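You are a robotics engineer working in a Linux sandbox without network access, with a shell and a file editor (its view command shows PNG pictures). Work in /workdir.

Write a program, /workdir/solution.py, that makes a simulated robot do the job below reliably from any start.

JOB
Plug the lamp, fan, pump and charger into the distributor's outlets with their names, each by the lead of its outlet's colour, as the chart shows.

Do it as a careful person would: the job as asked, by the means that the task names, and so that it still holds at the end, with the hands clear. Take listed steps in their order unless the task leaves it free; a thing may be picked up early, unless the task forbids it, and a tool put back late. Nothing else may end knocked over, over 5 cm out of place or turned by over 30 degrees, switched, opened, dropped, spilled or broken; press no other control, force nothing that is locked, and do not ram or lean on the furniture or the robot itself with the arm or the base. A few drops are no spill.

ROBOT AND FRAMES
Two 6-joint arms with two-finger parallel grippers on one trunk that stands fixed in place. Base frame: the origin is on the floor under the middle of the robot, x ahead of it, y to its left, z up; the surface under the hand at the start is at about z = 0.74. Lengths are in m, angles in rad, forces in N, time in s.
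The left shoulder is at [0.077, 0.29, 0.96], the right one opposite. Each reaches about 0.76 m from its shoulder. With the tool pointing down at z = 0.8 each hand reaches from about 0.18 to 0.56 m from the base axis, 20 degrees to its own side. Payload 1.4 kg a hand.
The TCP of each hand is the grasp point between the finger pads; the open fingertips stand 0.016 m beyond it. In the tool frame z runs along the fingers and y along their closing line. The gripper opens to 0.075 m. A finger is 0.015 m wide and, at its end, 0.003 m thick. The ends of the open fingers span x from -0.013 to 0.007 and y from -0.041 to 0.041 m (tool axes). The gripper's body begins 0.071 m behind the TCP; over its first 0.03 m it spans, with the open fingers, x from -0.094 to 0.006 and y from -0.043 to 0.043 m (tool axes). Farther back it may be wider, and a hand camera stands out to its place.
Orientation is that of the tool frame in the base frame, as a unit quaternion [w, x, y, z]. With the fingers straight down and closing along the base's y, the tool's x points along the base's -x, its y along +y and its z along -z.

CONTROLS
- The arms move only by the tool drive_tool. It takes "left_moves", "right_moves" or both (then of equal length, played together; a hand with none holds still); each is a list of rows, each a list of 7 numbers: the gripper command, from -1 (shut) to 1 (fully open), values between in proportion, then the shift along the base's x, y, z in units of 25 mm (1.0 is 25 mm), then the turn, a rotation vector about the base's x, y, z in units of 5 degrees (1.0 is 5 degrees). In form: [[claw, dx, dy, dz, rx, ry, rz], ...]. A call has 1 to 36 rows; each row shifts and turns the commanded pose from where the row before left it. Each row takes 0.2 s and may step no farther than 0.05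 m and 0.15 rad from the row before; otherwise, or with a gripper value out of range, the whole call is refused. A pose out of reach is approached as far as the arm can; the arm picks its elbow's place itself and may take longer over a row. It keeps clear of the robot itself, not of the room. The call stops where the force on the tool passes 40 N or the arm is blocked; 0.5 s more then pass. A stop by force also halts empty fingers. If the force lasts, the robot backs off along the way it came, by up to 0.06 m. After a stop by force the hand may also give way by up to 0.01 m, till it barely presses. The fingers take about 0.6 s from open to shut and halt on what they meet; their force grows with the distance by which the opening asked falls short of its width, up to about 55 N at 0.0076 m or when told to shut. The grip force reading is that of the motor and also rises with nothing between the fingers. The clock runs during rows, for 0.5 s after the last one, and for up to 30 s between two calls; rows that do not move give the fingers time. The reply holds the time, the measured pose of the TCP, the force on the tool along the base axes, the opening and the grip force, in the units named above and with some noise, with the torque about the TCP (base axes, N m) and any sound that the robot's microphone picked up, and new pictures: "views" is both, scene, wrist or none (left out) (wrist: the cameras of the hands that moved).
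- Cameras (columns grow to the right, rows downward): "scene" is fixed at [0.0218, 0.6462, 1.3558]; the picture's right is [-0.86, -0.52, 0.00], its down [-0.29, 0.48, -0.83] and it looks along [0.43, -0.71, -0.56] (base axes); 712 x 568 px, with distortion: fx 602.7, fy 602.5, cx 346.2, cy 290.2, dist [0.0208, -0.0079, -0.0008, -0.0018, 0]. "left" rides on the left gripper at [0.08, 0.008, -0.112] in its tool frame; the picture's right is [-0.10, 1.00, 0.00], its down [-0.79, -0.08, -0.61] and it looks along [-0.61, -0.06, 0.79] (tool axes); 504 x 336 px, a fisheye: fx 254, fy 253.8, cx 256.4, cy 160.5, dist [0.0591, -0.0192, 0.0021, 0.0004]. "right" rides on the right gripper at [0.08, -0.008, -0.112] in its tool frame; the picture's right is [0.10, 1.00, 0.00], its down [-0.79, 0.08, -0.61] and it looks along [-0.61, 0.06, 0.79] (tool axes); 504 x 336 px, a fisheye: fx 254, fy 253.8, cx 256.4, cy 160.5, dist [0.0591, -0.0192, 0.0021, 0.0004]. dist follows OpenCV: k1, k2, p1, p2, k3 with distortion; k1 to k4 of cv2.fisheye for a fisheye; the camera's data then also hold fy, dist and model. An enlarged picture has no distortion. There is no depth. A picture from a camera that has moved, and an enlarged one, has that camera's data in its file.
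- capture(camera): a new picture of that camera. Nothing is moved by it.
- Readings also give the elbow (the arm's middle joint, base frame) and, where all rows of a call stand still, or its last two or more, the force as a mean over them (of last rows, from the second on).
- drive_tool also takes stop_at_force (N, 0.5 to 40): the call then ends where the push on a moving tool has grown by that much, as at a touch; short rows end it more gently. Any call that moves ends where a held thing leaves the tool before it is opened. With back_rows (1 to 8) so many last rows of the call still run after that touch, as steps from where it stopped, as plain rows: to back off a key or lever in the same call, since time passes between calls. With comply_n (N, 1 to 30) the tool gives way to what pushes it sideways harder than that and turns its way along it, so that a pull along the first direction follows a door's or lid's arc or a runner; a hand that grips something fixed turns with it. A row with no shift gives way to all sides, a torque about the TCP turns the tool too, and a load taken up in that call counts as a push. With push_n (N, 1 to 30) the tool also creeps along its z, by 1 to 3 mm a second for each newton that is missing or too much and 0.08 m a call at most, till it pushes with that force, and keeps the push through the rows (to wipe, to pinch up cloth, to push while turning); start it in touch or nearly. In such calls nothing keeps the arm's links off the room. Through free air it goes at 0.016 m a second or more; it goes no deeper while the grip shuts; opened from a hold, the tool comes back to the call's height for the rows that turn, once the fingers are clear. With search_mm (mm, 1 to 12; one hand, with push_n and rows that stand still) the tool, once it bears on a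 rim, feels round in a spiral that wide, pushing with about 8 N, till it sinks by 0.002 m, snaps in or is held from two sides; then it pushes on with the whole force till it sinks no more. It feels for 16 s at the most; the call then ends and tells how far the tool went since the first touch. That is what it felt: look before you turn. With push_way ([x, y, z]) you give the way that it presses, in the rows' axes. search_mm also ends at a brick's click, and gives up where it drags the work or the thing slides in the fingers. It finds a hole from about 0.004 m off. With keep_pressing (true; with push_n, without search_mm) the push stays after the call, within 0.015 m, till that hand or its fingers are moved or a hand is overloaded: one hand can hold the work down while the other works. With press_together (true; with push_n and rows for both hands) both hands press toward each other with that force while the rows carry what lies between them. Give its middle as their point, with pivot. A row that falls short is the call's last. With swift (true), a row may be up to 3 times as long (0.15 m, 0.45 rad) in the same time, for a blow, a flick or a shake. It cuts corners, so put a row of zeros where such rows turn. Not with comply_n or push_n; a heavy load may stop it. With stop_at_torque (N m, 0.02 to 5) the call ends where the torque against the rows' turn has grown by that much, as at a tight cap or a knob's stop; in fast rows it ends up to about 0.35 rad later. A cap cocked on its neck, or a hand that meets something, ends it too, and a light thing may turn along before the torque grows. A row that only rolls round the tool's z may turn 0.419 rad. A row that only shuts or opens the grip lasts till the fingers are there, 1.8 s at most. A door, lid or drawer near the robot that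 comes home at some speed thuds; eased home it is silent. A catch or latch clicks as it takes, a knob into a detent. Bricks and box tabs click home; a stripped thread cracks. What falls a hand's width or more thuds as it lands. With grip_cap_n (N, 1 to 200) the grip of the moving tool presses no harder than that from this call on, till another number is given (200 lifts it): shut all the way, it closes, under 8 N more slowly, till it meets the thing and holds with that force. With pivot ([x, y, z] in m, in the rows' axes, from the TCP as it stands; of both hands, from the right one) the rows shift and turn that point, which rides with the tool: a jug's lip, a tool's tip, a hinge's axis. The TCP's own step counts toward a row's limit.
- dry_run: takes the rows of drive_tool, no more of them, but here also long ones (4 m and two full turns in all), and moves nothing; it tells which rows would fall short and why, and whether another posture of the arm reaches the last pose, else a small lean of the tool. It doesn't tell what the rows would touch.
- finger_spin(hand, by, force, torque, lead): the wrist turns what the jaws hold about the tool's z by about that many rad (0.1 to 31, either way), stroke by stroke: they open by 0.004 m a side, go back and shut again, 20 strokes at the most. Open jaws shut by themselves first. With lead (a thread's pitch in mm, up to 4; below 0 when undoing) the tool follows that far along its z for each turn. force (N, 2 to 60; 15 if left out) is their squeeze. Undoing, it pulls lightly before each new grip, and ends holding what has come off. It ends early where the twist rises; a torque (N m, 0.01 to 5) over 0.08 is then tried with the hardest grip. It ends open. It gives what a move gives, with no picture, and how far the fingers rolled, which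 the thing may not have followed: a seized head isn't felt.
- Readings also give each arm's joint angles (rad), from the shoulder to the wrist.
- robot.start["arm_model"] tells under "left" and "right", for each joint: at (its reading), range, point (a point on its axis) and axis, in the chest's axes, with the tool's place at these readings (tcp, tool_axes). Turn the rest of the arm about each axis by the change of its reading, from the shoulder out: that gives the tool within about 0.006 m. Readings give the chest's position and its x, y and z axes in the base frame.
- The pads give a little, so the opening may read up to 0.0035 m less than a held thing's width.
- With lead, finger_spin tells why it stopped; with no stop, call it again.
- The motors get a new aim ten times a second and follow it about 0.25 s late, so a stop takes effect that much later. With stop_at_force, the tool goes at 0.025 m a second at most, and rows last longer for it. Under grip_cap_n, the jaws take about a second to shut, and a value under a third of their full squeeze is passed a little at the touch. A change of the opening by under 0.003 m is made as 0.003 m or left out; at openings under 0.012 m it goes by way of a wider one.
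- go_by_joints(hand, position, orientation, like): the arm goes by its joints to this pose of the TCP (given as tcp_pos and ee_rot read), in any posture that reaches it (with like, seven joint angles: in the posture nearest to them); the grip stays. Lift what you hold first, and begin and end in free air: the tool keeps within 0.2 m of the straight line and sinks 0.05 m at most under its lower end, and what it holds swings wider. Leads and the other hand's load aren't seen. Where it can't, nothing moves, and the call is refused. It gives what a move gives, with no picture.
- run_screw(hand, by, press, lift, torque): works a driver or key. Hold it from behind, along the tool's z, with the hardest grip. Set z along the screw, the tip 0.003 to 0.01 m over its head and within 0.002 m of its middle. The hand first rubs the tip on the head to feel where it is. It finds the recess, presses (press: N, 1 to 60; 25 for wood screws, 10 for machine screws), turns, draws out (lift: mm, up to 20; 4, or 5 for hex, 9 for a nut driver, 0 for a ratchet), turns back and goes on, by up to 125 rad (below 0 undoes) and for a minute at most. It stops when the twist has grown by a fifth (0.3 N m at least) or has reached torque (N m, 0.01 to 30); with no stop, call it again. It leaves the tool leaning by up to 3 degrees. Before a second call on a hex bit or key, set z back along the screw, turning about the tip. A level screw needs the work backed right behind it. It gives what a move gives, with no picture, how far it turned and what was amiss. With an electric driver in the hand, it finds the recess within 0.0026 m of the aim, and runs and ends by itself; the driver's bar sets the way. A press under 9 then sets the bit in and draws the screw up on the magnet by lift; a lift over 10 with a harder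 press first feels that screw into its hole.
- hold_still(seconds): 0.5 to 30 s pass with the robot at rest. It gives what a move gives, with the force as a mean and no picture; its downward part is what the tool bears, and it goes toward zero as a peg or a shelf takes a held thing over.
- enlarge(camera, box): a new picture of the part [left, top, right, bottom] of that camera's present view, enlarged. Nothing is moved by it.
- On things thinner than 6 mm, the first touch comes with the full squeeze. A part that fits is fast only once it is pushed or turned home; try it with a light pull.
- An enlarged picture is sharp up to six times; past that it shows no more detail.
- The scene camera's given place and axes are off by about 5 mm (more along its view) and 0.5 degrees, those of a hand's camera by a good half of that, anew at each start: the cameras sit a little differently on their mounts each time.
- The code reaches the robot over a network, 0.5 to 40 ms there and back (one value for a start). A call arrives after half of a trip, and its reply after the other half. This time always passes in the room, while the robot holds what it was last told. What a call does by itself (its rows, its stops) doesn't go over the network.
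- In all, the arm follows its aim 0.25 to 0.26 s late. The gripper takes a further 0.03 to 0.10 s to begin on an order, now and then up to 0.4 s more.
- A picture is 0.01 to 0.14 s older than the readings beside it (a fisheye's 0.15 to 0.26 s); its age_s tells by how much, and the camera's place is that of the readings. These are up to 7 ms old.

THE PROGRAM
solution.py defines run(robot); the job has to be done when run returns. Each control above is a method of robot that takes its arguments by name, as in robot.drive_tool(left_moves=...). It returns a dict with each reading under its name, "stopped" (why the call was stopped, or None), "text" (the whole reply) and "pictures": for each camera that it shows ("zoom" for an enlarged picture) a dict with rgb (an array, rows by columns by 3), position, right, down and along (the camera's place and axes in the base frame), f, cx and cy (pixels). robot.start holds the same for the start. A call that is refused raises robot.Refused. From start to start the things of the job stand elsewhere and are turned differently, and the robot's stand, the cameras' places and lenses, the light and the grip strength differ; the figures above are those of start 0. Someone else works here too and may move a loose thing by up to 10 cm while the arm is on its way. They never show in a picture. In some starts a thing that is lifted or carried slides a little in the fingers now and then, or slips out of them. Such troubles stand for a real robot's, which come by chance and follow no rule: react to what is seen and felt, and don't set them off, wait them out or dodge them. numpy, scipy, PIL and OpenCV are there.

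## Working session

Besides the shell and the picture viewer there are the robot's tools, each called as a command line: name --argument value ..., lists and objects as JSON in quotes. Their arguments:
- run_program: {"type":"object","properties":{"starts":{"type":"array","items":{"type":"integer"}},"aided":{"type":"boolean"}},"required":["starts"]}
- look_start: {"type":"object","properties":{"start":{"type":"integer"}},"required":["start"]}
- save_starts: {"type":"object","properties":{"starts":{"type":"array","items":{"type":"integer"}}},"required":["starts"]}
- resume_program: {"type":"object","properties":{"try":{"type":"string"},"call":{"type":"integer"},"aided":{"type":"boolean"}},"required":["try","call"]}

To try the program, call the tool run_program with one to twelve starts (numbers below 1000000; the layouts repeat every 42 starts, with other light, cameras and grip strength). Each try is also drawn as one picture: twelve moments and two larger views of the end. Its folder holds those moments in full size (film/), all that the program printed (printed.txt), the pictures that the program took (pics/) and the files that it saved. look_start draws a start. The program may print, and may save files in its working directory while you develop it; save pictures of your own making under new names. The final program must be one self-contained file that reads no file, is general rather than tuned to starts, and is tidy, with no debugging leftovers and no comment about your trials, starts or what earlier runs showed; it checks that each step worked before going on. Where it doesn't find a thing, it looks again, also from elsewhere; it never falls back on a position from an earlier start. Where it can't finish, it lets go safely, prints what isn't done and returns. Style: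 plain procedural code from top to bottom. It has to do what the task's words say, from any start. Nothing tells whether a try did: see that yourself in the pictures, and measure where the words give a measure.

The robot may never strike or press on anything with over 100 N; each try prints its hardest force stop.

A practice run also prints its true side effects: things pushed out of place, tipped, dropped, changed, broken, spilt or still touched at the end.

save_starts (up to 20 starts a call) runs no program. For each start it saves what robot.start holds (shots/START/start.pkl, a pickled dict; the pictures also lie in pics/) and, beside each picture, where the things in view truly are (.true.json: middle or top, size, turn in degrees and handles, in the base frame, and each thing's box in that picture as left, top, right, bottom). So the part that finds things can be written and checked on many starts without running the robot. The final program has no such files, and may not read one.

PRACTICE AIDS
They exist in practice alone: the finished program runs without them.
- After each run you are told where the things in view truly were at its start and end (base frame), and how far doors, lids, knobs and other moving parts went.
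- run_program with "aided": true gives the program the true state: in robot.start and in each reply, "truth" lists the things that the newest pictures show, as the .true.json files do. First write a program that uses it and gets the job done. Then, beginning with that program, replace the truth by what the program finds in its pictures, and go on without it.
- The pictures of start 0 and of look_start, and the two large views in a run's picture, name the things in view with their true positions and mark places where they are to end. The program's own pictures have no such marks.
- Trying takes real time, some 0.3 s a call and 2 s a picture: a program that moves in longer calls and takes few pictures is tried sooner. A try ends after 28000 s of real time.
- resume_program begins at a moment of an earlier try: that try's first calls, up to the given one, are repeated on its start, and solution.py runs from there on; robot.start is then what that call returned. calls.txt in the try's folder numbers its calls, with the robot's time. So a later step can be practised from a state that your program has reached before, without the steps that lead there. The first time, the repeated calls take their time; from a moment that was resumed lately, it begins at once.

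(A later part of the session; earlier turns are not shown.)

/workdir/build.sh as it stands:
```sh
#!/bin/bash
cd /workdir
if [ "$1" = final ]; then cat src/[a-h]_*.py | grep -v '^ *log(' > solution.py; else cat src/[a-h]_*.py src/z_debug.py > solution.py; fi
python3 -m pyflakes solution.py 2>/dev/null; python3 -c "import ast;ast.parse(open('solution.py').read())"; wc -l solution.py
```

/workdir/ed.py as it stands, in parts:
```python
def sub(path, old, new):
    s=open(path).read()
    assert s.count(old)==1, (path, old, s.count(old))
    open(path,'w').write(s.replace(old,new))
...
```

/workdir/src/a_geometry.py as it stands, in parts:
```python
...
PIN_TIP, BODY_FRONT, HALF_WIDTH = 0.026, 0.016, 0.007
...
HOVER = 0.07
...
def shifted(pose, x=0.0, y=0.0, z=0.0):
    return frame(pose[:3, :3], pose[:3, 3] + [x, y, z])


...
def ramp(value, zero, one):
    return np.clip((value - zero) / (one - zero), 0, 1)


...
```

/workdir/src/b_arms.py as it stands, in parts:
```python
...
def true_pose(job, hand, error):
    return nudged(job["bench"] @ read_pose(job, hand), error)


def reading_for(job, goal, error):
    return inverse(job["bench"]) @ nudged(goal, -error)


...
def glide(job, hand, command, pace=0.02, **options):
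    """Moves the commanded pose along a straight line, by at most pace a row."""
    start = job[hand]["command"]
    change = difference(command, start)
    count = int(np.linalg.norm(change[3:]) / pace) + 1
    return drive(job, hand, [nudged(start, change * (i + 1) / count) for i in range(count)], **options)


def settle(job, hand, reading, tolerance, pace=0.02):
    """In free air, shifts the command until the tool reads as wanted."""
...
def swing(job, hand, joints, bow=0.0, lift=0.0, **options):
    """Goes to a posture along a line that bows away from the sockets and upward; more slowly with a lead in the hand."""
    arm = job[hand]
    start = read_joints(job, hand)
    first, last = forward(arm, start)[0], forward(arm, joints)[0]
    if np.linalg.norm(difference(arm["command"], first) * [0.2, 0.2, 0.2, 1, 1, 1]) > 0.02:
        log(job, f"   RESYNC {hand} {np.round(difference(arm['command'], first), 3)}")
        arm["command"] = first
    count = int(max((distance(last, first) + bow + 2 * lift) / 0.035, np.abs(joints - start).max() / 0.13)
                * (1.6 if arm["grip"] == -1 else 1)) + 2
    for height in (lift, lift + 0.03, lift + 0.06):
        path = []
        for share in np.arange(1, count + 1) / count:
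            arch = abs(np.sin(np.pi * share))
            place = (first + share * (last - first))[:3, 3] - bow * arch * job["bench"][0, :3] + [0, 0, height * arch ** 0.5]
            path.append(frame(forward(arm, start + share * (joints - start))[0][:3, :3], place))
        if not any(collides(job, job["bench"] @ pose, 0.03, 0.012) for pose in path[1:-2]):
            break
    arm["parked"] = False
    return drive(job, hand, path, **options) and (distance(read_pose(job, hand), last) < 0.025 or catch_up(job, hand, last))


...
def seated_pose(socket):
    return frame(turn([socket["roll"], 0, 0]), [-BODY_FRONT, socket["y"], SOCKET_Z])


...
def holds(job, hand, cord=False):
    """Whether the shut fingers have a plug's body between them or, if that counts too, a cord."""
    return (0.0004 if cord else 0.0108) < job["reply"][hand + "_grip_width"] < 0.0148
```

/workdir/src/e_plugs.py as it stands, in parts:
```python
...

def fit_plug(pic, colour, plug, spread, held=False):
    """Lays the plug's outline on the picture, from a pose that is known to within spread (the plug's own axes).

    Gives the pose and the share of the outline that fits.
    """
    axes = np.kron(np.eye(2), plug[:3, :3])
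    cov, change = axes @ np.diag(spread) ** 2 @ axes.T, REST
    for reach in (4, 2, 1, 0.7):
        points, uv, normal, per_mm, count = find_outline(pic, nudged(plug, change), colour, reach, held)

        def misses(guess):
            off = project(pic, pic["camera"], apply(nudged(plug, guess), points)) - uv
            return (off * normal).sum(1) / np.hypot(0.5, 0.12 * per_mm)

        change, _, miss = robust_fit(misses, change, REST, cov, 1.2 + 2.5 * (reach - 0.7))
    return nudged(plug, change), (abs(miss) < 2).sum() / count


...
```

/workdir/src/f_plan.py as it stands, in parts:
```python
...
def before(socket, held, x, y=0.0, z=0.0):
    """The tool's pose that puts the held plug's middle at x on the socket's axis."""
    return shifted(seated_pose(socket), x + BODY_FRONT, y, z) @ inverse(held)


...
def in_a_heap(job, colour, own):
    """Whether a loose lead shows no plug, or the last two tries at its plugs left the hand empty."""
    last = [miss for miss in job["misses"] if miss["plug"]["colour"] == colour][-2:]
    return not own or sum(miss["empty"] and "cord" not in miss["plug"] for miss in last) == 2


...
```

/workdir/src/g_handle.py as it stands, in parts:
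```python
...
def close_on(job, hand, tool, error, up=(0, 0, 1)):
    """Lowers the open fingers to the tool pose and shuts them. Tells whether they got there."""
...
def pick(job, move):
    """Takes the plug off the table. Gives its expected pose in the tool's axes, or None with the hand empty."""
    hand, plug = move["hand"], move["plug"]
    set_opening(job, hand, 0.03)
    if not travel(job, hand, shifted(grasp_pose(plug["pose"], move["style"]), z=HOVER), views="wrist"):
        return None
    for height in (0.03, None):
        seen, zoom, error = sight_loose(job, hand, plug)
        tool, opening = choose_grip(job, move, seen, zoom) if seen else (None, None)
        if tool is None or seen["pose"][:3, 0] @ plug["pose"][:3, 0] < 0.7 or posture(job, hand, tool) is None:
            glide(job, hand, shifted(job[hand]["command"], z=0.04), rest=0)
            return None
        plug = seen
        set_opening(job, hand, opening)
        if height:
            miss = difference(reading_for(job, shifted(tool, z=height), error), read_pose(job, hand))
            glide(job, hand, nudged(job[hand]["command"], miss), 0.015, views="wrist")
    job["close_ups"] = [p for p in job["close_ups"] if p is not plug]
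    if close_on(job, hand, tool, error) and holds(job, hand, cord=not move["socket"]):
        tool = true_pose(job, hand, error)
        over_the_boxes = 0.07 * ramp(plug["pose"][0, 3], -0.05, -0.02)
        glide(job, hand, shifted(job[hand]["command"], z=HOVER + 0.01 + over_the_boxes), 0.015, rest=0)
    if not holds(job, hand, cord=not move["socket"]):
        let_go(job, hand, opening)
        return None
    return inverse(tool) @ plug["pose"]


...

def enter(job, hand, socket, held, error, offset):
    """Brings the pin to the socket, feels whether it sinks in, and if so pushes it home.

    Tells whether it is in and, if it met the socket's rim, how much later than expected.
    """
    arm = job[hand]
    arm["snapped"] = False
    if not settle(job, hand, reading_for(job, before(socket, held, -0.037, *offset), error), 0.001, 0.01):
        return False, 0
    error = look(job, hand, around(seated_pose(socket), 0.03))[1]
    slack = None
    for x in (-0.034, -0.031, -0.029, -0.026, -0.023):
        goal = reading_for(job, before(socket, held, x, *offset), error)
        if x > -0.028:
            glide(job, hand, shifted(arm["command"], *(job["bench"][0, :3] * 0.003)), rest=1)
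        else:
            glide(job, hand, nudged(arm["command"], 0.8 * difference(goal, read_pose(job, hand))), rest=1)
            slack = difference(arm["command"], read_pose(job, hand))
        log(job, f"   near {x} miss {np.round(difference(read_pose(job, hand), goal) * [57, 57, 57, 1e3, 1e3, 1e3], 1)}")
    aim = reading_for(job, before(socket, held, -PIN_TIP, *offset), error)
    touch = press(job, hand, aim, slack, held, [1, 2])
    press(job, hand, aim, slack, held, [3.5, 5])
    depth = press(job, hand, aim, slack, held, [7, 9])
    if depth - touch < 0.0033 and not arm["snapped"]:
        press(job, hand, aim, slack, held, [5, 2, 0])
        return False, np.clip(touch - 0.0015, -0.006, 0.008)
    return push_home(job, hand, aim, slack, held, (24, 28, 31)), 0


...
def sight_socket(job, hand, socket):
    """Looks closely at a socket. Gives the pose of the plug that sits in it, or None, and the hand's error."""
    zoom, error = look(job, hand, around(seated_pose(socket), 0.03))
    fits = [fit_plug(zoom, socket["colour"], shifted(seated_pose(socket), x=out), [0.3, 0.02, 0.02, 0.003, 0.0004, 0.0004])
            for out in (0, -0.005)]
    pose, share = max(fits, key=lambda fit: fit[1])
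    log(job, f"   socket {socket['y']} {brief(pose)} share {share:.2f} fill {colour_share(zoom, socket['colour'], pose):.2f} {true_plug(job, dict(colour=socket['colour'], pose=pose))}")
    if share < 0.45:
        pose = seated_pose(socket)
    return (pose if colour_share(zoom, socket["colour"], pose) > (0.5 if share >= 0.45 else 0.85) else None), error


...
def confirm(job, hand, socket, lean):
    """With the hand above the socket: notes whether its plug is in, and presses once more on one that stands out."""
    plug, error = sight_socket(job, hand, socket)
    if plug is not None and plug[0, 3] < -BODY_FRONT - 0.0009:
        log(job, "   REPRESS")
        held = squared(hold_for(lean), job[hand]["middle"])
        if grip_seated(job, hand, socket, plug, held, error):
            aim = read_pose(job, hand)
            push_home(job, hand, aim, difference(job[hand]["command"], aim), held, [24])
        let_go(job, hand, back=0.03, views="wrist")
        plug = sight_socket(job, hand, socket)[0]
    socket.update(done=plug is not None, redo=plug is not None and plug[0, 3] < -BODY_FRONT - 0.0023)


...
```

```bash
cd /workdir && cp -r src src_v9 && cat ed.py && python3 - <<'EOF'
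from ed import *
sub(E,'''def fit_plug(pic, colour, plug, spread, held=False):
    """Lays the plug's outline on the picture, from a pose that is known to within spread (the plug's own axes).

    Gives the pose and the share of the outline that fits.
    """
    axes = np.kron(np.eye(2), plug[:3, :3])
''','''def fit_plug(pic, colour, plug, spread, held=False, pivot=0.0):
    """Lays the plug's outline on the picture, from a pose that is known to within spread (the plug's own axes).

    The plug may turn about a pivot on its axis. Gives the pose and the share of the outline that fits.
    """
    axes = np.kron(np.eye(2), plug[:3, :3])
    axes[3:, :3] = np.cross(pivot * plug[:3, 0], plug[:3, :3].T).T
''')
sub(G,'''    fits = [fit_plug(zoom, socket["colour"], shifted(seated_pose(socket), x=out), [0.3, 0.02, 0.02, 0.003, 0.0004, 0.0004])
            for out in (0, -0.005)]
''','''    spread = [0.3, 0.05, 0.05, 0.003, 0.0003, 0.0003]
    fits = [fit_plug(zoom, socket["colour"], shifted(seated_pose(socket), x=out), spread, pivot=0.022)
            for out in (0, -0.005)]
''')
sub(G,'plug[0, 3] < -BODY_FRONT - 0.0023)','plug[0, 3] < -BODY_FRONT - 0.0019)')
sub(G,'''def enter(job, hand, socket, held, error, offset):''','''def approach(job, hand, socket, held, error, offset):
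    """Brings the pin close to the socket from above, so that it sweeps no cord against the socket's face."""
    up = seated_pose(socket)[:3, 2]
    stops = ((socket["stand_off"], 0.028, 0.01), (-0.048, 0.028, 0.01), (-0.047, 0, 0.01), (-0.037, 0, 0.001))
    for x, height, tolerance in stops:
        goal = shifted(before(socket, held, x, *offset), *(height * up))
        if not settle(job, hand, reading_for(job, goal, error), tolerance, 0.01):
            return False
    return True


def enter(job, hand, socket, held, error, offset):''')
sub(G,'''    if not settle(job, hand, reading_for(job, before(socket, held, -0.037, *offset), error), 0.001, 0.01):
''','''    if not approach(job, hand, socket, held, error, offset):
''')
sub(B,'(1.6 if arm["grip"] == -1 else 1)','(3 if arm["grip"] == -1 else 1)')
sub(G,'''    if close_on(job, hand, tool, error) and holds(job, hand, cord=not move["socket"]):
        tool = true_pose(job, hand, error)
        over_the_boxes = 0.07 * ramp(plug["pose"][0, 3], -0.05, -0.02)
        glide(job, hand, shifted(job[hand]["command"], z=HOVER + 0.01 + over_the_boxes), 0.015, rest=0)
    if not holds(job, hand, cord=not move["socket"]):
''','''    there = close_on(job, hand, tool, error)
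    two_strands = "cord" in plug and job["reply"][hand + "_grip_width"] > 0.003
    if there and not two_strands and holds(job, hand, cord=not move["socket"]):
        tool = true_pose(job, hand, error)
        over_the_boxes = 0.07 * ramp(plug["pose"][0, 3], -0.05, -0.02)
        glide(job, hand, shifted(job[hand]["command"], z=HOVER + 0.01 + over_the_boxes), 0.012, rest=0)
    if two_strands or not holds(job, hand, cord=not move["socket"]):
''')
sub(F,'''or the last two tries at its plugs left the hand empty."""
    last = [miss for miss in job["misses"] if miss["plug"]["colour"] == colour][-2:]
    return not own or sum(miss["empty"] and "cord" not in miss["plug"] for miss in last) == 2''','''or the last three tries at its plugs left the hand empty."""
    last = [miss for miss in job["misses"] if miss["plug"]["colour"] == colour][-3:]
    return not own or sum(miss["empty"] and "cord" not in miss["plug"] for miss in last) == 3''')
EOF
python3 - <<'EOF'
import numpy as np
from scipy.spatial.transform import Rotation as R
rot=R.from_rotvec([.2,.3,.4]).as_matrix(); p=0.022
axes=np.kron(np.eye(2),rot); lever=np.eye(6); lever[4,2]=-p; lever[5,1]=p
a=axes@lever
b=np.kron(np.eye(2),rot); b[3:,:3]=np.cross(p*rot[:,0],rot.T).T
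print(abs(a-b).max())
EOF
./build.sh; grep -h "shut 0.00[0-9]*$" runs/0{28,29,3}*/log.txt | awk '{print $3}' | sort | uniq -c | head -40
```

```text
def sub(path, old, new):
    s=open(path).read()
    assert s.count(old)==1, (path, old, s.count(old))
    open(path,'w').write(s.replace(old,new))
A,B,C,D,E,F,G,H=['src/'+n for n in 'a_geometry.py b_arms.py c_locate.py d_station.py e_plugs.py f_plan.py g_handle.py h_main.py'.split()]
def cut(path, a, b, new):
    s=open(path).read(); i=s.index(a); j=s.index(b,i) if b else len(s)
    open(path,'w').write(s[:i]+new+s[j:])
8.673617379884035e-19
1824 solution.py
      1 0.0013
      1 0.0014
      1 0.0015
      1 0.0016
      1 0.0018
      1 0.0021
      1 0.0026
      1 0.0029
      1 0.0034
      1 0.004
      1 0.0077
```

run_program --starts '[81,87,82,86,70,88,89,91,93,95,96,97]' --aided true

```text
start 81: the program ran to its end; ended at 665 s after 410 calls; force stops 0; side effects: none; picture: runs/035_start81/film.png
truly, at the start (base frame, m): yellow lead middle [0.363, -0.217, 0.748]; yellow plug middle [0.392, -0.347, 0.747], turned -156.0 degrees; yellow plug middle [0.433, -0.328, 0.747], turned -156.0 degrees; green lead middle [0.443, 0.077, 0.743]; green plug middle [0.397, 0.193, 0.747], turned 21.0 degrees; green plug middle [0.439, 0.209, 0.747], turned 21.0 degrees; blue lead middle [0.265, 0.053, 0.742]; blue plug middle [0.304, 0.18, 0.747], turned -27.0 degrees; blue plug middle [0.344, 0.159, 0.747], turned -27.0 degrees; red lead middle [0.381, -0.09, 0.743]; red plug middle [0.312, -0.204, 0.747], turned 158.0 degrees; red plug middle [0.354, -0.221, 0.747], turned 158.0 degrees; oak guard rail middle [0.345, 0.57, 0.744], turned -90.0 degrees; walnut wedge middle [0.457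, 0.405, 0.751], turned 0.0 degrees; white shelf strip middle [0.5, 0.48, 0.776], turned 0.0 degrees; white shelf strip middle [0.5, 0.535, 0.776], turned 0.0 degrees
truly, at the end (base frame, m): yellow lead middle [0.35, 0.134, 0.759]; yellow plug middle [0.469, 0.02, 0.776], turned -90.0 degrees; yellow plug middle [0.469, 0.25, 0.776], turned -90.0 degrees; green lead middle [0.407, 0.001, 0.769]; green plug middle [0.469, 0.13, 0.776], turned 90.0 degrees; green plug middle [0.469, -0.1, 0.776], turned -90.0 degrees; blue lead middle [0.351, -0.094, 0.763]; blue plug middle [0.469, -0.02, 0.776], turned -90.0 degrees; blue plug middle [0.469, -0.21, 0.776], turned -92.0 degrees; red lead middle [0.387, -0.18, 0.774]; red plug middle [0.469, -0.06, 0.776], turned -90.0 degrees; red plug middle [0.469, -0.33, 0.776], turned -90.0 degrees; oak guard rail middle [0.345, 0.57, 0.744], turned -90.0 degrees; walnut wedge middle [0.457, 0.405, 0.751], turned 0.0 degrees; step ladder middle [0.337, -0.764, 0.957], turned -90.0 degrees; white shelf strip middle [0.5, 0.48, 0.776], turned 0.0 degrees

start 87: the program ran to its end; ended at 874 s after 478 calls; force stops 0; side effects: none; picture: runs/035_start87/film.png
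truly, at the start (base frame, m): yellow lead middle [0.338, -0.185, 0.743]; yellow plug middle [0.387, -0.308, 0.747], turned -148.0 degrees; yellow plug middle [0.426, -0.285, 0.747], turned -148.0 degrees; green lead middle [0.452, 0.243, 0.743]; green plug middle [0.487, 0.325, 0.747], turned 24.0 degrees; green plug middle [0.528, 0.343, 0.747], turned 24.0 degrees; blue lead middle [0.285, 0.104, 0.743]; blue plug middle [0.308, 0.235, 0.747], turned -20.0 degrees; blue plug middle [0.35, 0.22, 0.747], turned -20.0 degrees; red lead middle [0.277, -0.194, 0.744]; red plug middle [0.288, -0.328, 0.747], turned -165.0 degrees; red plug middle [0.331, -0.315, 0.747], turned -165.0 degrees; oak guard rail middle [0.345, 0.57, 0.744], turned -90.0 degrees; walnut wedge middle [0.457, 0.405, 0.751], turned 0.0 degrees; white shelf strip middle [0.5, 0.48, 0.776], turned 0.0 degrees; white shelf strip middle [0.5, 0.535, 0.776], turned 0.0 degrees
truly, at the end (base frame, m): yellow lead middle [0.351, 0.133, 0.759]; yellow plug middle [0.469, 0.02, 0.776], turned -90.0 degrees; yellow plug middle [0.469, 0.25, 0.776], turned -90.0 degrees; green lead middle [0.401, -0.015, 0.758]; green plug middle [0.469, -0.1, 0.776], turned -90.0 degrees; green plug middle [0.469, 0.13, 0.776], turned 90.0 degrees; blue lead middle [0.347, -0.113, 0.755]; blue plug middle [0.469, -0.02, 0.776], turned -90.0 degrees; blue plug middle [0.469, -0.21, 0.776], turned -90.0 degrees; red lead middle [0.361, -0.188, 0.756]; red plug middle [0.469, -0.33, 0.776], turned -90.0 degrees; red plug middle [0.469, -0.06, 0.776], turned -90.0 degrees; oak guard rail middle [0.345, 0.57, 0.744], turned -90.0 degrees; walnut wedge middle [0.457, 0.405, 0.751], turned 0.0 degrees; white shelf strip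 middle [0.5, 0.48, 0.776], turned 0.0 degrees; step ladder middle [0.337, -0.764, 0.957], turned -90.0 degrees

start 82: the program ran to its end; ended at 748 s after 463 calls; force stops 0; side effects: none; picture: runs/035_start82/film.png
truly, at the start (base frame, m): yellow lead middle [0.372, -0.067, 0.743]; yellow plug middle [0.382, -0.182, 0.747], turned -151.0 degrees; yellow plug middle [0.428, -0.201, 0.747], turned -168.0 degrees; green lead middle [0.421, 0.106, 0.743]; green plug middle [0.4, 0.237, 0.747], turned -1.0 degrees; green plug middle [0.445, 0.236, 0.747], turned -1.0 degrees; blue lead middle [0.351, 0.193, 0.743]; blue plug middle [0.357, 0.323, 0.747], turned -6.0 degrees; blue plug middle [0.401, 0.318, 0.747], turned -6.0 degrees; red lead middle [0.316, -0.12, 0.743]; red plug middle [0.297, -0.262, 0.747], turned 175.0 degrees; red plug middle [0.343, -0.239, 0.747], turned 176.0 degrees; walnut wedge middle [0.457, 0.455, 0.751], turned 0.0 degrees
truly, at the end (base frame, m): yellow lead middle [0.353, 0.178, 0.754]; yellow plug middle [0.469, 0.07, 0.776], turned -90.0 degrees; yellow plug middle [0.469, 0.3, 0.776], turned -90.0 degrees; green lead middle [0.404, 0.047, 0.759]; green plug middle [0.469, 0.18, 0.776], turned 89.0 degrees; green plug middle [0.469, -0.05, 0.776], turned -90.0 degrees; blue lead middle [0.347, -0.058, 0.759]; blue plug middle [0.469, 0.03, 0.776], turned -89.0 degrees; blue plug middle [0.468, -0.16, 0.776], turned -90.0 degrees; red lead middle [0.391, -0.146, 0.767]; red plug middle [0.468, -0.279, 0.776], turned -83.0 degrees; red plug middle [0.469, -0.011, 0.776], turned -89.0 degrees; step ladder middle [0.337, -0.714, 0.957], turned -90.0 degrees; walnut wedge middle [0.457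, 0.455, 0.751], turned 0.0 degrees; oak guard rail middle [0.345, 0.62, 0.744], turned -90.0 degrees; white shelf strip middle [0.5, 0.53, 0.776], turned 0.0 degrees

start 86: the program ran to its end; ended at 859 s after 493 calls; force stops 0; side effects: none; picture: runs/035_start86/film.png
truly, at the start (base frame, m): yellow lead middle [0.463, -0.078, 0.768]; yellow plug middle [0.391, -0.182, 0.747], turned 155.0 degrees; yellow plug middle [0.432, -0.201, 0.747], turned 155.0 degrees; green lead middle [0.507, 0.276, 0.749]; green plug middle [0.459, 0.387, 0.747], turned 9.0 degrees; green plug middle [0.503, 0.394, 0.747], turned 9.0 degrees; blue lead middle [0.395, 0.082, 0.743]; blue plug middle [0.359, 0.21, 0.747], turned 6.0 degrees; blue plug middle [0.404, 0.215, 0.747], turned 6.0 degrees; red lead middle [0.353, -0.136, 0.743]; red plug middle [0.326, -0.266, 0.747], turned 178.0 degrees; red plug middle [0.371, -0.268, 0.747], turned 178.0 degrees; walnut wedge middle [0.457, 0.455, 0.751], turned 0.0 degrees
truly, at the end (base frame, m): yellow lead middle [0.354, 0.193, 0.761]; yellow plug middle [0.469, 0.07, 0.776], turned -90.0 degrees; yellow plug middle [0.469, 0.3, 0.776], turned -90.0 degrees; green lead middle [0.359, 0.081, 0.769]; green plug middle [0.469, -0.05, 0.776], turned -90.0 degrees; green plug middle [0.469, 0.18, 0.776], turned 90.0 degrees; blue lead middle [0.364, -0.073, 0.773]; blue plug middle [0.469, 0.03, 0.776], turned -90.0 degrees; blue plug middle [0.469, -0.16, 0.776], turned -90.0 degrees; red lead middle [0.358, -0.142, 0.762]; red plug middle [0.469, -0.28, 0.776], turned -91.0 degrees; red plug middle [0.469, -0.01, 0.776], turned -90.0 degrees; step ladder middle [0.337, -0.714, 0.957],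 turned -90.0 degrees; walnut wedge middle [0.457, 0.455, 0.751], turned 0.0 degrees; oak guard rail middle [0.345, 0.62, 0.744], turned -90.0 degrees; white shelf strip middle [0.5, 0.53, 0.776], turned 0.0 degrees

start 70: the program ran to its end; ended at 703 s after 417 calls; force stops 0; side effects: none; picture: runs/035_start70/film.png
truly, at the start (base frame, m): yellow lead middle [0.411, -0.193, 0.743]; yellow plug middle [0.38, -0.323, 0.747], turned 176.0 degrees; yellow plug middle [0.425, -0.325, 0.747], turned 176.0 degrees; green lead middle [0.396, 0.193, 0.744]; green plug middle [0.409, 0.323, 0.747], turned -14.0 degrees; green plug middle [0.452, 0.315, 0.747], turned -17.0 degrees; blue lead middle [0.342, 0.214, 0.744]; blue plug middle [0.322, 0.346, 0.747], turned 0.0 degrees; blue plug middle [0.367, 0.344, 0.747], turned -4.0 degrees; red lead middle [0.326, -0.152, 0.743]; red plug middle [0.303, -0.283, 0.747], turned 180.0 degrees; red plug middle [0.348, -0.283, 0.747], turned 180.0 degrees
truly, at the end (base frame, m): yellow lead middle [0.351, 0.182, 0.758]; yellow plug middle [0.469, 0.07, 0.776], turned -90.0 degrees; yellow plug middle [0.469, 0.3, 0.776], turned -90.0 degrees; green lead middle [0.387, 0.061, 0.76]; green plug middle [0.469, 0.18, 0.776], turned 6.0 degrees; green plug middle [0.469, -0.05, 0.776], turned -90.0 degrees; blue lead middle [0.374, -0.028, 0.756]; blue plug middle [0.469, -0.16, 0.776], turned -90.0 degrees; blue plug middle [0.469, 0.03, 0.776], turned 90.0 degrees; red lead middle [0.359, -0.145, 0.757]; red plug middle [0.469, -0.28, 0.776], turned -90.0 degrees; red plug middle [0.469, -0.01, 0.776], turned -90.0 degrees; step ladder middle [0.337, -0.714, 0.957], turned -90.0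 degrees; walnut wedge middle [0.457, 0.455, 0.751], turned 0.0 degrees; oak guard rail middle [0.345, 0.62, 0.744], turned -90.0 degrees; white shelf strip middle [0.5, 0.53, 0.776], turned 0.0 degrees

start 88: the program ran to its end; ended at 750 s after 478 calls; force stops 0; side effects: none; picture: runs/035_start88/film.png
truly, at the start (base frame, m): yellow lead middle [0.429, -0.078, 0.743]; yellow plug middle [0.391, -0.206, 0.747], turned 173.0 degrees; yellow plug middle [0.435, -0.211, 0.747], turned 173.0 degrees; green lead middle [0.437, 0.176, 0.743]; green plug middle [0.415, 0.307, 0.747], turned 0.0 degrees; green plug middle [0.46, 0.307, 0.747], turned 0.0 degrees; blue lead middle [0.389, 0.27, 0.743]; blue plug middle [0.373, 0.379, 0.747], turned 29.0 degrees; blue plug middle [0.412, 0.401, 0.747], turned 29.0 degrees; red lead middle [0.354, -0.211, 0.743]; red plug middle [0.365, -0.34, 0.747], turned -174.0 degrees; red plug middle [0.41, -0.335, 0.747], turned -174.0 degrees; walnut wedge middle [0.457, 0.455, 0.751], turned 0.0 degrees
truly, at the end (base frame, m): yellow lead middle [0.351, 0.177, 0.76]; yellow plug middle [0.469, 0.07, 0.776], turned -90.0 degrees; yellow plug middle [0.469, 0.3, 0.776], turned -90.0 degrees; green lead middle [0.357, 0.065, 0.762]; green plug middle [0.469, 0.18, 0.776], turned -90.0 degrees; green plug middle [0.469, -0.05, 0.776], turned -90.0 degrees; blue lead middle [0.361, -0.048, 0.757]; blue plug middle [0.469, 0.03, 0.775], turned -90.0 degrees; blue plug middle [0.469, -0.16, 0.776], turned -91.0 degrees; red lead middle [0.359, -0.148, 0.757]; red plug middle [0.469, -0.28, 0.776], turned -91.0 degrees; red plug middle [0.469, -0.01, 0.776], turned -90.0 degrees; step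 ladder middle [0.337, -0.714, 0.957], turned -90.0 degrees; walnut wedge middle [0.457, 0.455, 0.751], turned 0.0 degrees; oak guard rail middle [0.345, 0.62, 0.744], turned -90.0 degrees; white shelf strip middle [0.5, 0.53, 0.776], turned 0.0 degrees

start 89: the program ran to its end; ended at 828 s after 484 calls; force stops 0; side effects: none; picture: runs/035_start89/film.png
truly, at the start (base frame, m): yellow lead middle [0.37, -0.202, 0.743]; yellow plug middle [0.41, -0.329, 0.747], turned -152.0 degrees; yellow plug middle [0.45, -0.308, 0.747], turned -152.0 degrees; green lead middle [0.441, 0.107, 0.743]; green plug middle [0.392, 0.227, 0.747], turned 18.0 degrees; green plug middle [0.435, 0.24, 0.747], turned 18.0 degrees; blue lead middle [0.393, -0.042, 0.743]; blue plug middle [0.309, 0.061, 0.747], turned 29.0 degrees; blue plug middle [0.348, 0.083, 0.747], turned 29.0 degrees; red lead middle [0.38, -0.286, 0.743]; red plug middle [0.39, -0.417, 0.747], turned -165.0 degrees; red plug middle [0.433, -0.405, 0.747], turned -165.0 degrees; walnut wedge middle [0.457, 0.355, 0.751], turned 0.0 degrees
truly, at the end (base frame, m): yellow lead middle [0.372, 0.082, 0.767]; yellow plug middle [0.469, -0.03, 0.776], turned 89.0 degrees; yellow plug middle [0.469, 0.2, 0.776], turned 90.0 degrees; green lead middle [0.4, -0.044, 0.77]; green plug middle [0.469, 0.08, 0.776], turned 90.0 degrees; green plug middle [0.469, -0.15, 0.776], turned -90.0 degrees; blue lead middle [0.427, -0.154, 0.756]; blue plug middle [0.469, -0.07, 0.776], turned 91.0 degrees; blue plug middle [0.469, -0.26, 0.776], turned -90.0 degrees; red lead middle [0.372, -0.231, 0.756]; red plug middle [0.469, -0.38, 0.776], turned -91.0 degrees; red plug middle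 [0.469, -0.11, 0.776], turned -90.0 degrees; oak guard rail middle [0.345, 0.52, 0.744], turned -90.0 degrees; walnut wedge middle [0.457, 0.355, 0.751], turned 0.0 degrees; white shelf strip middle [0.5, 0.43, 0.776], turned 0.0 degrees; white shelf strip middle [0.5, 0.485, 0.776], turned 0.0 degrees

start 91: the program ran to its end; ended at 1202 s after 539 calls; force stops 0; side effects: none; picture: runs/035_start91/film.png
truly, at the start (base frame, m): yellow lead middle [0.394, -0.026, 0.743]; yellow plug middle [0.396, -0.159, 0.747], turned -170.0 degrees; yellow plug middle [0.44, -0.151, 0.747], turned -170.0 degrees; green lead middle [0.391, 0.112, 0.743]; green plug middle [0.43, 0.24, 0.747], turned -26.0 degrees; green plug middle [0.47, 0.219, 0.747], turned -26.0 degrees; blue lead middle [0.283, 0.195, 0.743]; blue plug middle [0.32, 0.323, 0.747], turned -26.0 degrees; blue plug middle [0.361, 0.303, 0.747], turned -26.0 degrees; red lead middle [0.244, -0.049, 0.738]; red plug middle [0.292, -0.173, 0.747], turned -149.0 degrees; red plug middle [0.331, -0.15, 0.747], turned -149.0 degrees; walnut wedge middle [0.457, 0.455, 0.751], turned 0.0 degrees
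truly, at the end (base frame, m): yellow lead middle [0.36, 0.138, 0.782]; yellow plug middle [0.348, -0.014, 0.794], turned 59.0 degrees; yellow plug middle [0.468, 0.3, 0.776], turned -90.0 degrees; green lead middle [0.402, 0.037, 0.773]; green plug middle [0.469, -0.05, 0.776], turned -90.0 degrees; green plug middle [0.468, 0.18, 0.776], turned -89.0 degrees; blue lead middle [0.314, 0.194, 0.743]; blue plug middle [0.322, 0.321, 0.747], turned -15.0 degrees; blue plug middle [0.35, 0.324, 0.747], turned -3.0 degrees; red lead middle [0.369, -0.123, 0.771]; red plug middle [0.468, -0.279, 0.776], turned -93.0 degrees; red plug middle [0.468, -0.01, 0.776], turned -90.0 degrees; step ladder middle [0.337, -0.714, 0.957], turned -90.0 degrees; walnut wedge middle [0.457, 0.455, 0.751], turned 0.0 degrees; oak guard rail middle [0.345, 0.62, 0.744], turned -90.0 degrees; white shelf strip middle [0.5, 0.53, 0.776], turned 0.0 degrees
Not done: the yellow lead is not fully plugged into its outlet.
Not done: the blue lead is not fully plugged into its outlet.
Not done: the blue lead is not fully plugged into its device.

start 93: the program ran to its end; ended at 675 s after 412 calls; force stops 0; side effects: none; picture: runs/035_start93/film.png
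truly, at the start (base frame, m): yellow lead middle [0.425, -0.127, 0.743]; yellow plug middle [0.406, -0.259, 0.747], turned -179.0 degrees; yellow plug middle [0.451, -0.258, 0.747], turned -179.0 degrees; green lead middle [0.405, 0.103, 0.743]; green plug middle [0.403, 0.236, 0.747], turned -9.0 degrees; green plug middle [0.448, 0.229, 0.747], turned -9.0 degrees; blue lead middle [0.343, 0.254, 0.743]; blue plug middle [0.367, 0.385, 0.747], turned -20.0 degrees; blue plug middle [0.41, 0.369, 0.747], turned -20.0 degrees; red lead middle [0.294, -0.148, 0.743]; red plug middle [0.281, -0.28, 0.747], turned -176.0 degrees; red plug middle [0.326, -0.277, 0.747], turned -176.0 degrees; walnut wedge middle [0.457, 0.455, 0.751], turned 0.0 degrees
truly, at the end (base frame, m): yellow lead middle [0.369, 0.182, 0.758]; yellow plug middle [0.469, 0.3, 0.777], turned -90.0 degrees; yellow plug middle [0.469, 0.07, 0.776], turned -90.0 degrees; green lead middle [0.397, 0.043, 0.757]; green plug middle [0.469, 0.18, 0.776], turned 90.0 degrees; green plug middle [0.469, -0.05, 0.777], turned -90.0 degrees; blue lead middle [0.347, -0.065, 0.756]; blue plug middle [0.469, 0.03, 0.776], turned -90.0 degrees; blue plug middle [0.469, -0.16, 0.776], turned -91.0 degrees; red lead middle [0.359, -0.143, 0.766]; red plug middle [0.469, -0.28, 0.776], turned -90.0 degrees; red plug middle [0.469, -0.01, 0.776], turned -90.0 degrees; step ladder middle [0.337, -0.714, 0.957], turned -90.0 degrees; walnut wedge middle [0.457, 0.455, 0.751], turned 0.0 degrees; oak guard rail middle [0.345, 0.62, 0.744], turned -90.0 degrees; white shelf strip middle [0.5, 0.53, 0.776], turned 0.0 degrees

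start 95: the program ran to its end; ended at 711 s after 450 calls; force stops 0; side effects: none; picture: runs/035_start95/film.png
truly, at the start (base frame, m): yellow lead middle [0.364, -0.149, 0.743]; yellow plug middle [0.395, -0.28, 0.747], turned -157.0 degrees; yellow plug middle [0.437, -0.258, 0.747], turned -159.0 degrees; green lead middle [0.4, -0.075, 0.744]; green plug middle [0.402, 0.063, 0.747], turned -3.0 degrees; green plug middle [0.444, 0.044, 0.747], turned -5.0 degrees; blue lead middle [0.297, 0.056, 0.743]; blue plug middle [0.289, 0.189, 0.747], turned -7.0 degrees; blue plug middle [0.334, 0.184, 0.747], turned -7.0 degrees; red lead middle [0.303, -0.306, 0.743]; red plug middle [0.309, -0.439, 0.747], turned -168.0 degrees; red plug middle [0.353, -0.43, 0.747], turned -168.0 degrees; walnut wedge middle [0.457, 0.355, 0.751], turned 0.0 degrees
truly, at the end (base frame, m): yellow lead middle [0.369, 0.083, 0.759]; yellow plug middle [0.469, 0.2, 0.776], turned -90.0 degrees; yellow plug middle [0.469, -0.03, 0.776], turned -90.0 degrees; green lead middle [0.389, -0.066, 0.771]; green plug middle [0.469, 0.08, 0.776], turned -89.0 degrees; green plug middle [0.469, -0.15, 0.776], turned -90.0 degrees; blue lead middle [0.351, -0.16, 0.764]; blue plug middle [0.469, -0.07, 0.776], turned -90.0 degrees; blue plug middle [0.469, -0.26, 0.776], turned -90.0 degrees; red lead middle [0.359, -0.239, 0.758]; red plug middle [0.469, -0.38, 0.776], turned -91.0 degrees; red plug middle [0.469, -0.11, 0.776], turned -90.0 degrees; oak guard rail middle [0.345, 0.52, 0.744], turned -90.0 degrees; walnut wedge middle [0.457, 0.355, 0.751], turned 0.0 degrees; white shelf strip middle [0.5, 0.43, 0.776], turned 0.0 degrees; white shelf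 strip middle [0.5, 0.485, 0.776], turned 0.0 degrees

start 96: the program ran to its end; ended at 1067 s after 553 calls; force stops 0; side effects: none; picture: runs/035_start96/film.png
truly, at the start (base frame, m): yellow lead middle [0.486, -0.064, 0.745]; yellow plug middle [0.434, -0.184, 0.747], turned 164.0 degrees; yellow plug middle [0.477, -0.198, 0.747], turned 164.0 degrees; green lead middle [0.467, 0.1, 0.744]; green plug middle [0.45, 0.232, 0.747], turned 1.0 degrees; green plug middle [0.494, 0.229, 0.747], turned -5.0 degrees; blue lead middle [0.425, 0.035, 0.744]; blue plug middle [0.352, 0.143, 0.747], turned 23.0 degrees; blue plug middle [0.377, 0.158, 0.747], turned 29.0 degrees; red lead middle [0.42, -0.203, 0.743]; red plug middle [0.436, -0.298, 0.747], turned 156.0 degrees; red plug middle [0.478, -0.316, 0.747], turned 156.0 degrees
truly, at the end (base frame, m): yellow lead middle [0.405, 0.195, 0.766]; yellow plug middle [0.519, 0.3, 0.776], turned 90.0 degrees; yellow plug middle [0.519, 0.07, 0.777], turned 0.0 degrees; green lead middle [0.45, 0.045, 0.762]; green plug middle [0.519, 0.18, 0.776], turned -90.0 degrees; green plug middle [0.519, -0.05, 0.776], turned -90.0 degrees; blue lead middle [0.446, -0.061, 0.768]; blue plug middle [0.518, -0.16, 0.777], turned -90.0 degrees; blue plug middle [0.519, 0.03, 0.776], turned -90.0 degrees; red lead middle [0.42, -0.157, 0.756]; red plug middle [0.519, -0.28, 0.776], turned -90.0 degrees; red plug middle [0.519, -0.01, 0.776], turned -90.0 degrees; step ladder middle [0.333, -0.674, 0.96], turned -78.0 degrees; oak guard rail middle [0.395, 0.62, 0.744], turned -90.0 degrees; walnut wedge middle [0.507, 0.455, 0.751], turned 0.0 degrees; white shelf strip middle [0.55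, 0.53, 0.776], turned 0.0 degrees

start 97: the program ran to its end; ended at 751 s after 436 calls; force stops 0; side effects: none; picture: runs/035_start97/film.png
truly, at the start (base frame, m): yellow lead middle [0.371, -0.217, 0.744]; yellow plug middle [0.402, -0.346, 0.747], turned -156.0 degrees; yellow plug middle [0.445, -0.328, 0.747], turned -161.0 degrees; green lead middle [0.386, 0.05, 0.743]; green plug middle [0.382, 0.183, 0.747], turned -8.0 degrees; green plug middle [0.427, 0.176, 0.747], turned -8.0 degrees; blue lead middle [0.301, -0.03, 0.743]; blue plug middle [0.275, 0.101, 0.747], turned 1.0 degrees; blue plug middle [0.32, 0.102, 0.747], turned 1.0 degrees; red lead middle [0.354, -0.208, 0.745]; red plug middle [0.297, -0.329, 0.747], turned 162.0 degrees; red plug middle [0.344, -0.34, 0.747], turned 162.0 degrees; step ladder middle [0.337, -0.814, 0.957], turned -90.0 degrees; walnut wedge middle [0.457, 0.355, 0.751], turned 0.0 degrees
truly, at the end (base frame, m): yellow lead middle [0.352, 0.083, 0.757]; yellow plug middle [0.469, -0.03, 0.775], turned -178.0 degrees; yellow plug middle [0.469, 0.2, 0.776], turned -90.0 degrees; green lead middle [0.365, -0.034, 0.762]; green plug middle [0.469, 0.08, 0.776], turned -89.0 degrees; green plug middle [0.469, -0.15, 0.776], turned -90.0 degrees; blue lead middle [0.364, -0.153, 0.768]; blue plug middle [0.469, -0.07, 0.777], turned -90.0 degrees; blue plug middle [0.469, -0.26, 0.776], turned -90.0 degrees; red lead middle [0.376, -0.233, 0.772]; red plug middle [0.469, -0.38, 0.776], turned -90.0 degrees; red plug middle [0.469, -0.11, 0.776], turned -89.0 degrees; oak guard rail middle [0.345, 0.52, 0.744], turned -90.0 degrees; walnut wedge middle [0.457, 0.355, 0.751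], turned 0.0 degrees; white shelf strip middle [0.5, 0.43, 0.776], turned 0.0 degrees; white shelf strip middle [0.5, 0.485, 0.776], turned 0.0 degrees
```

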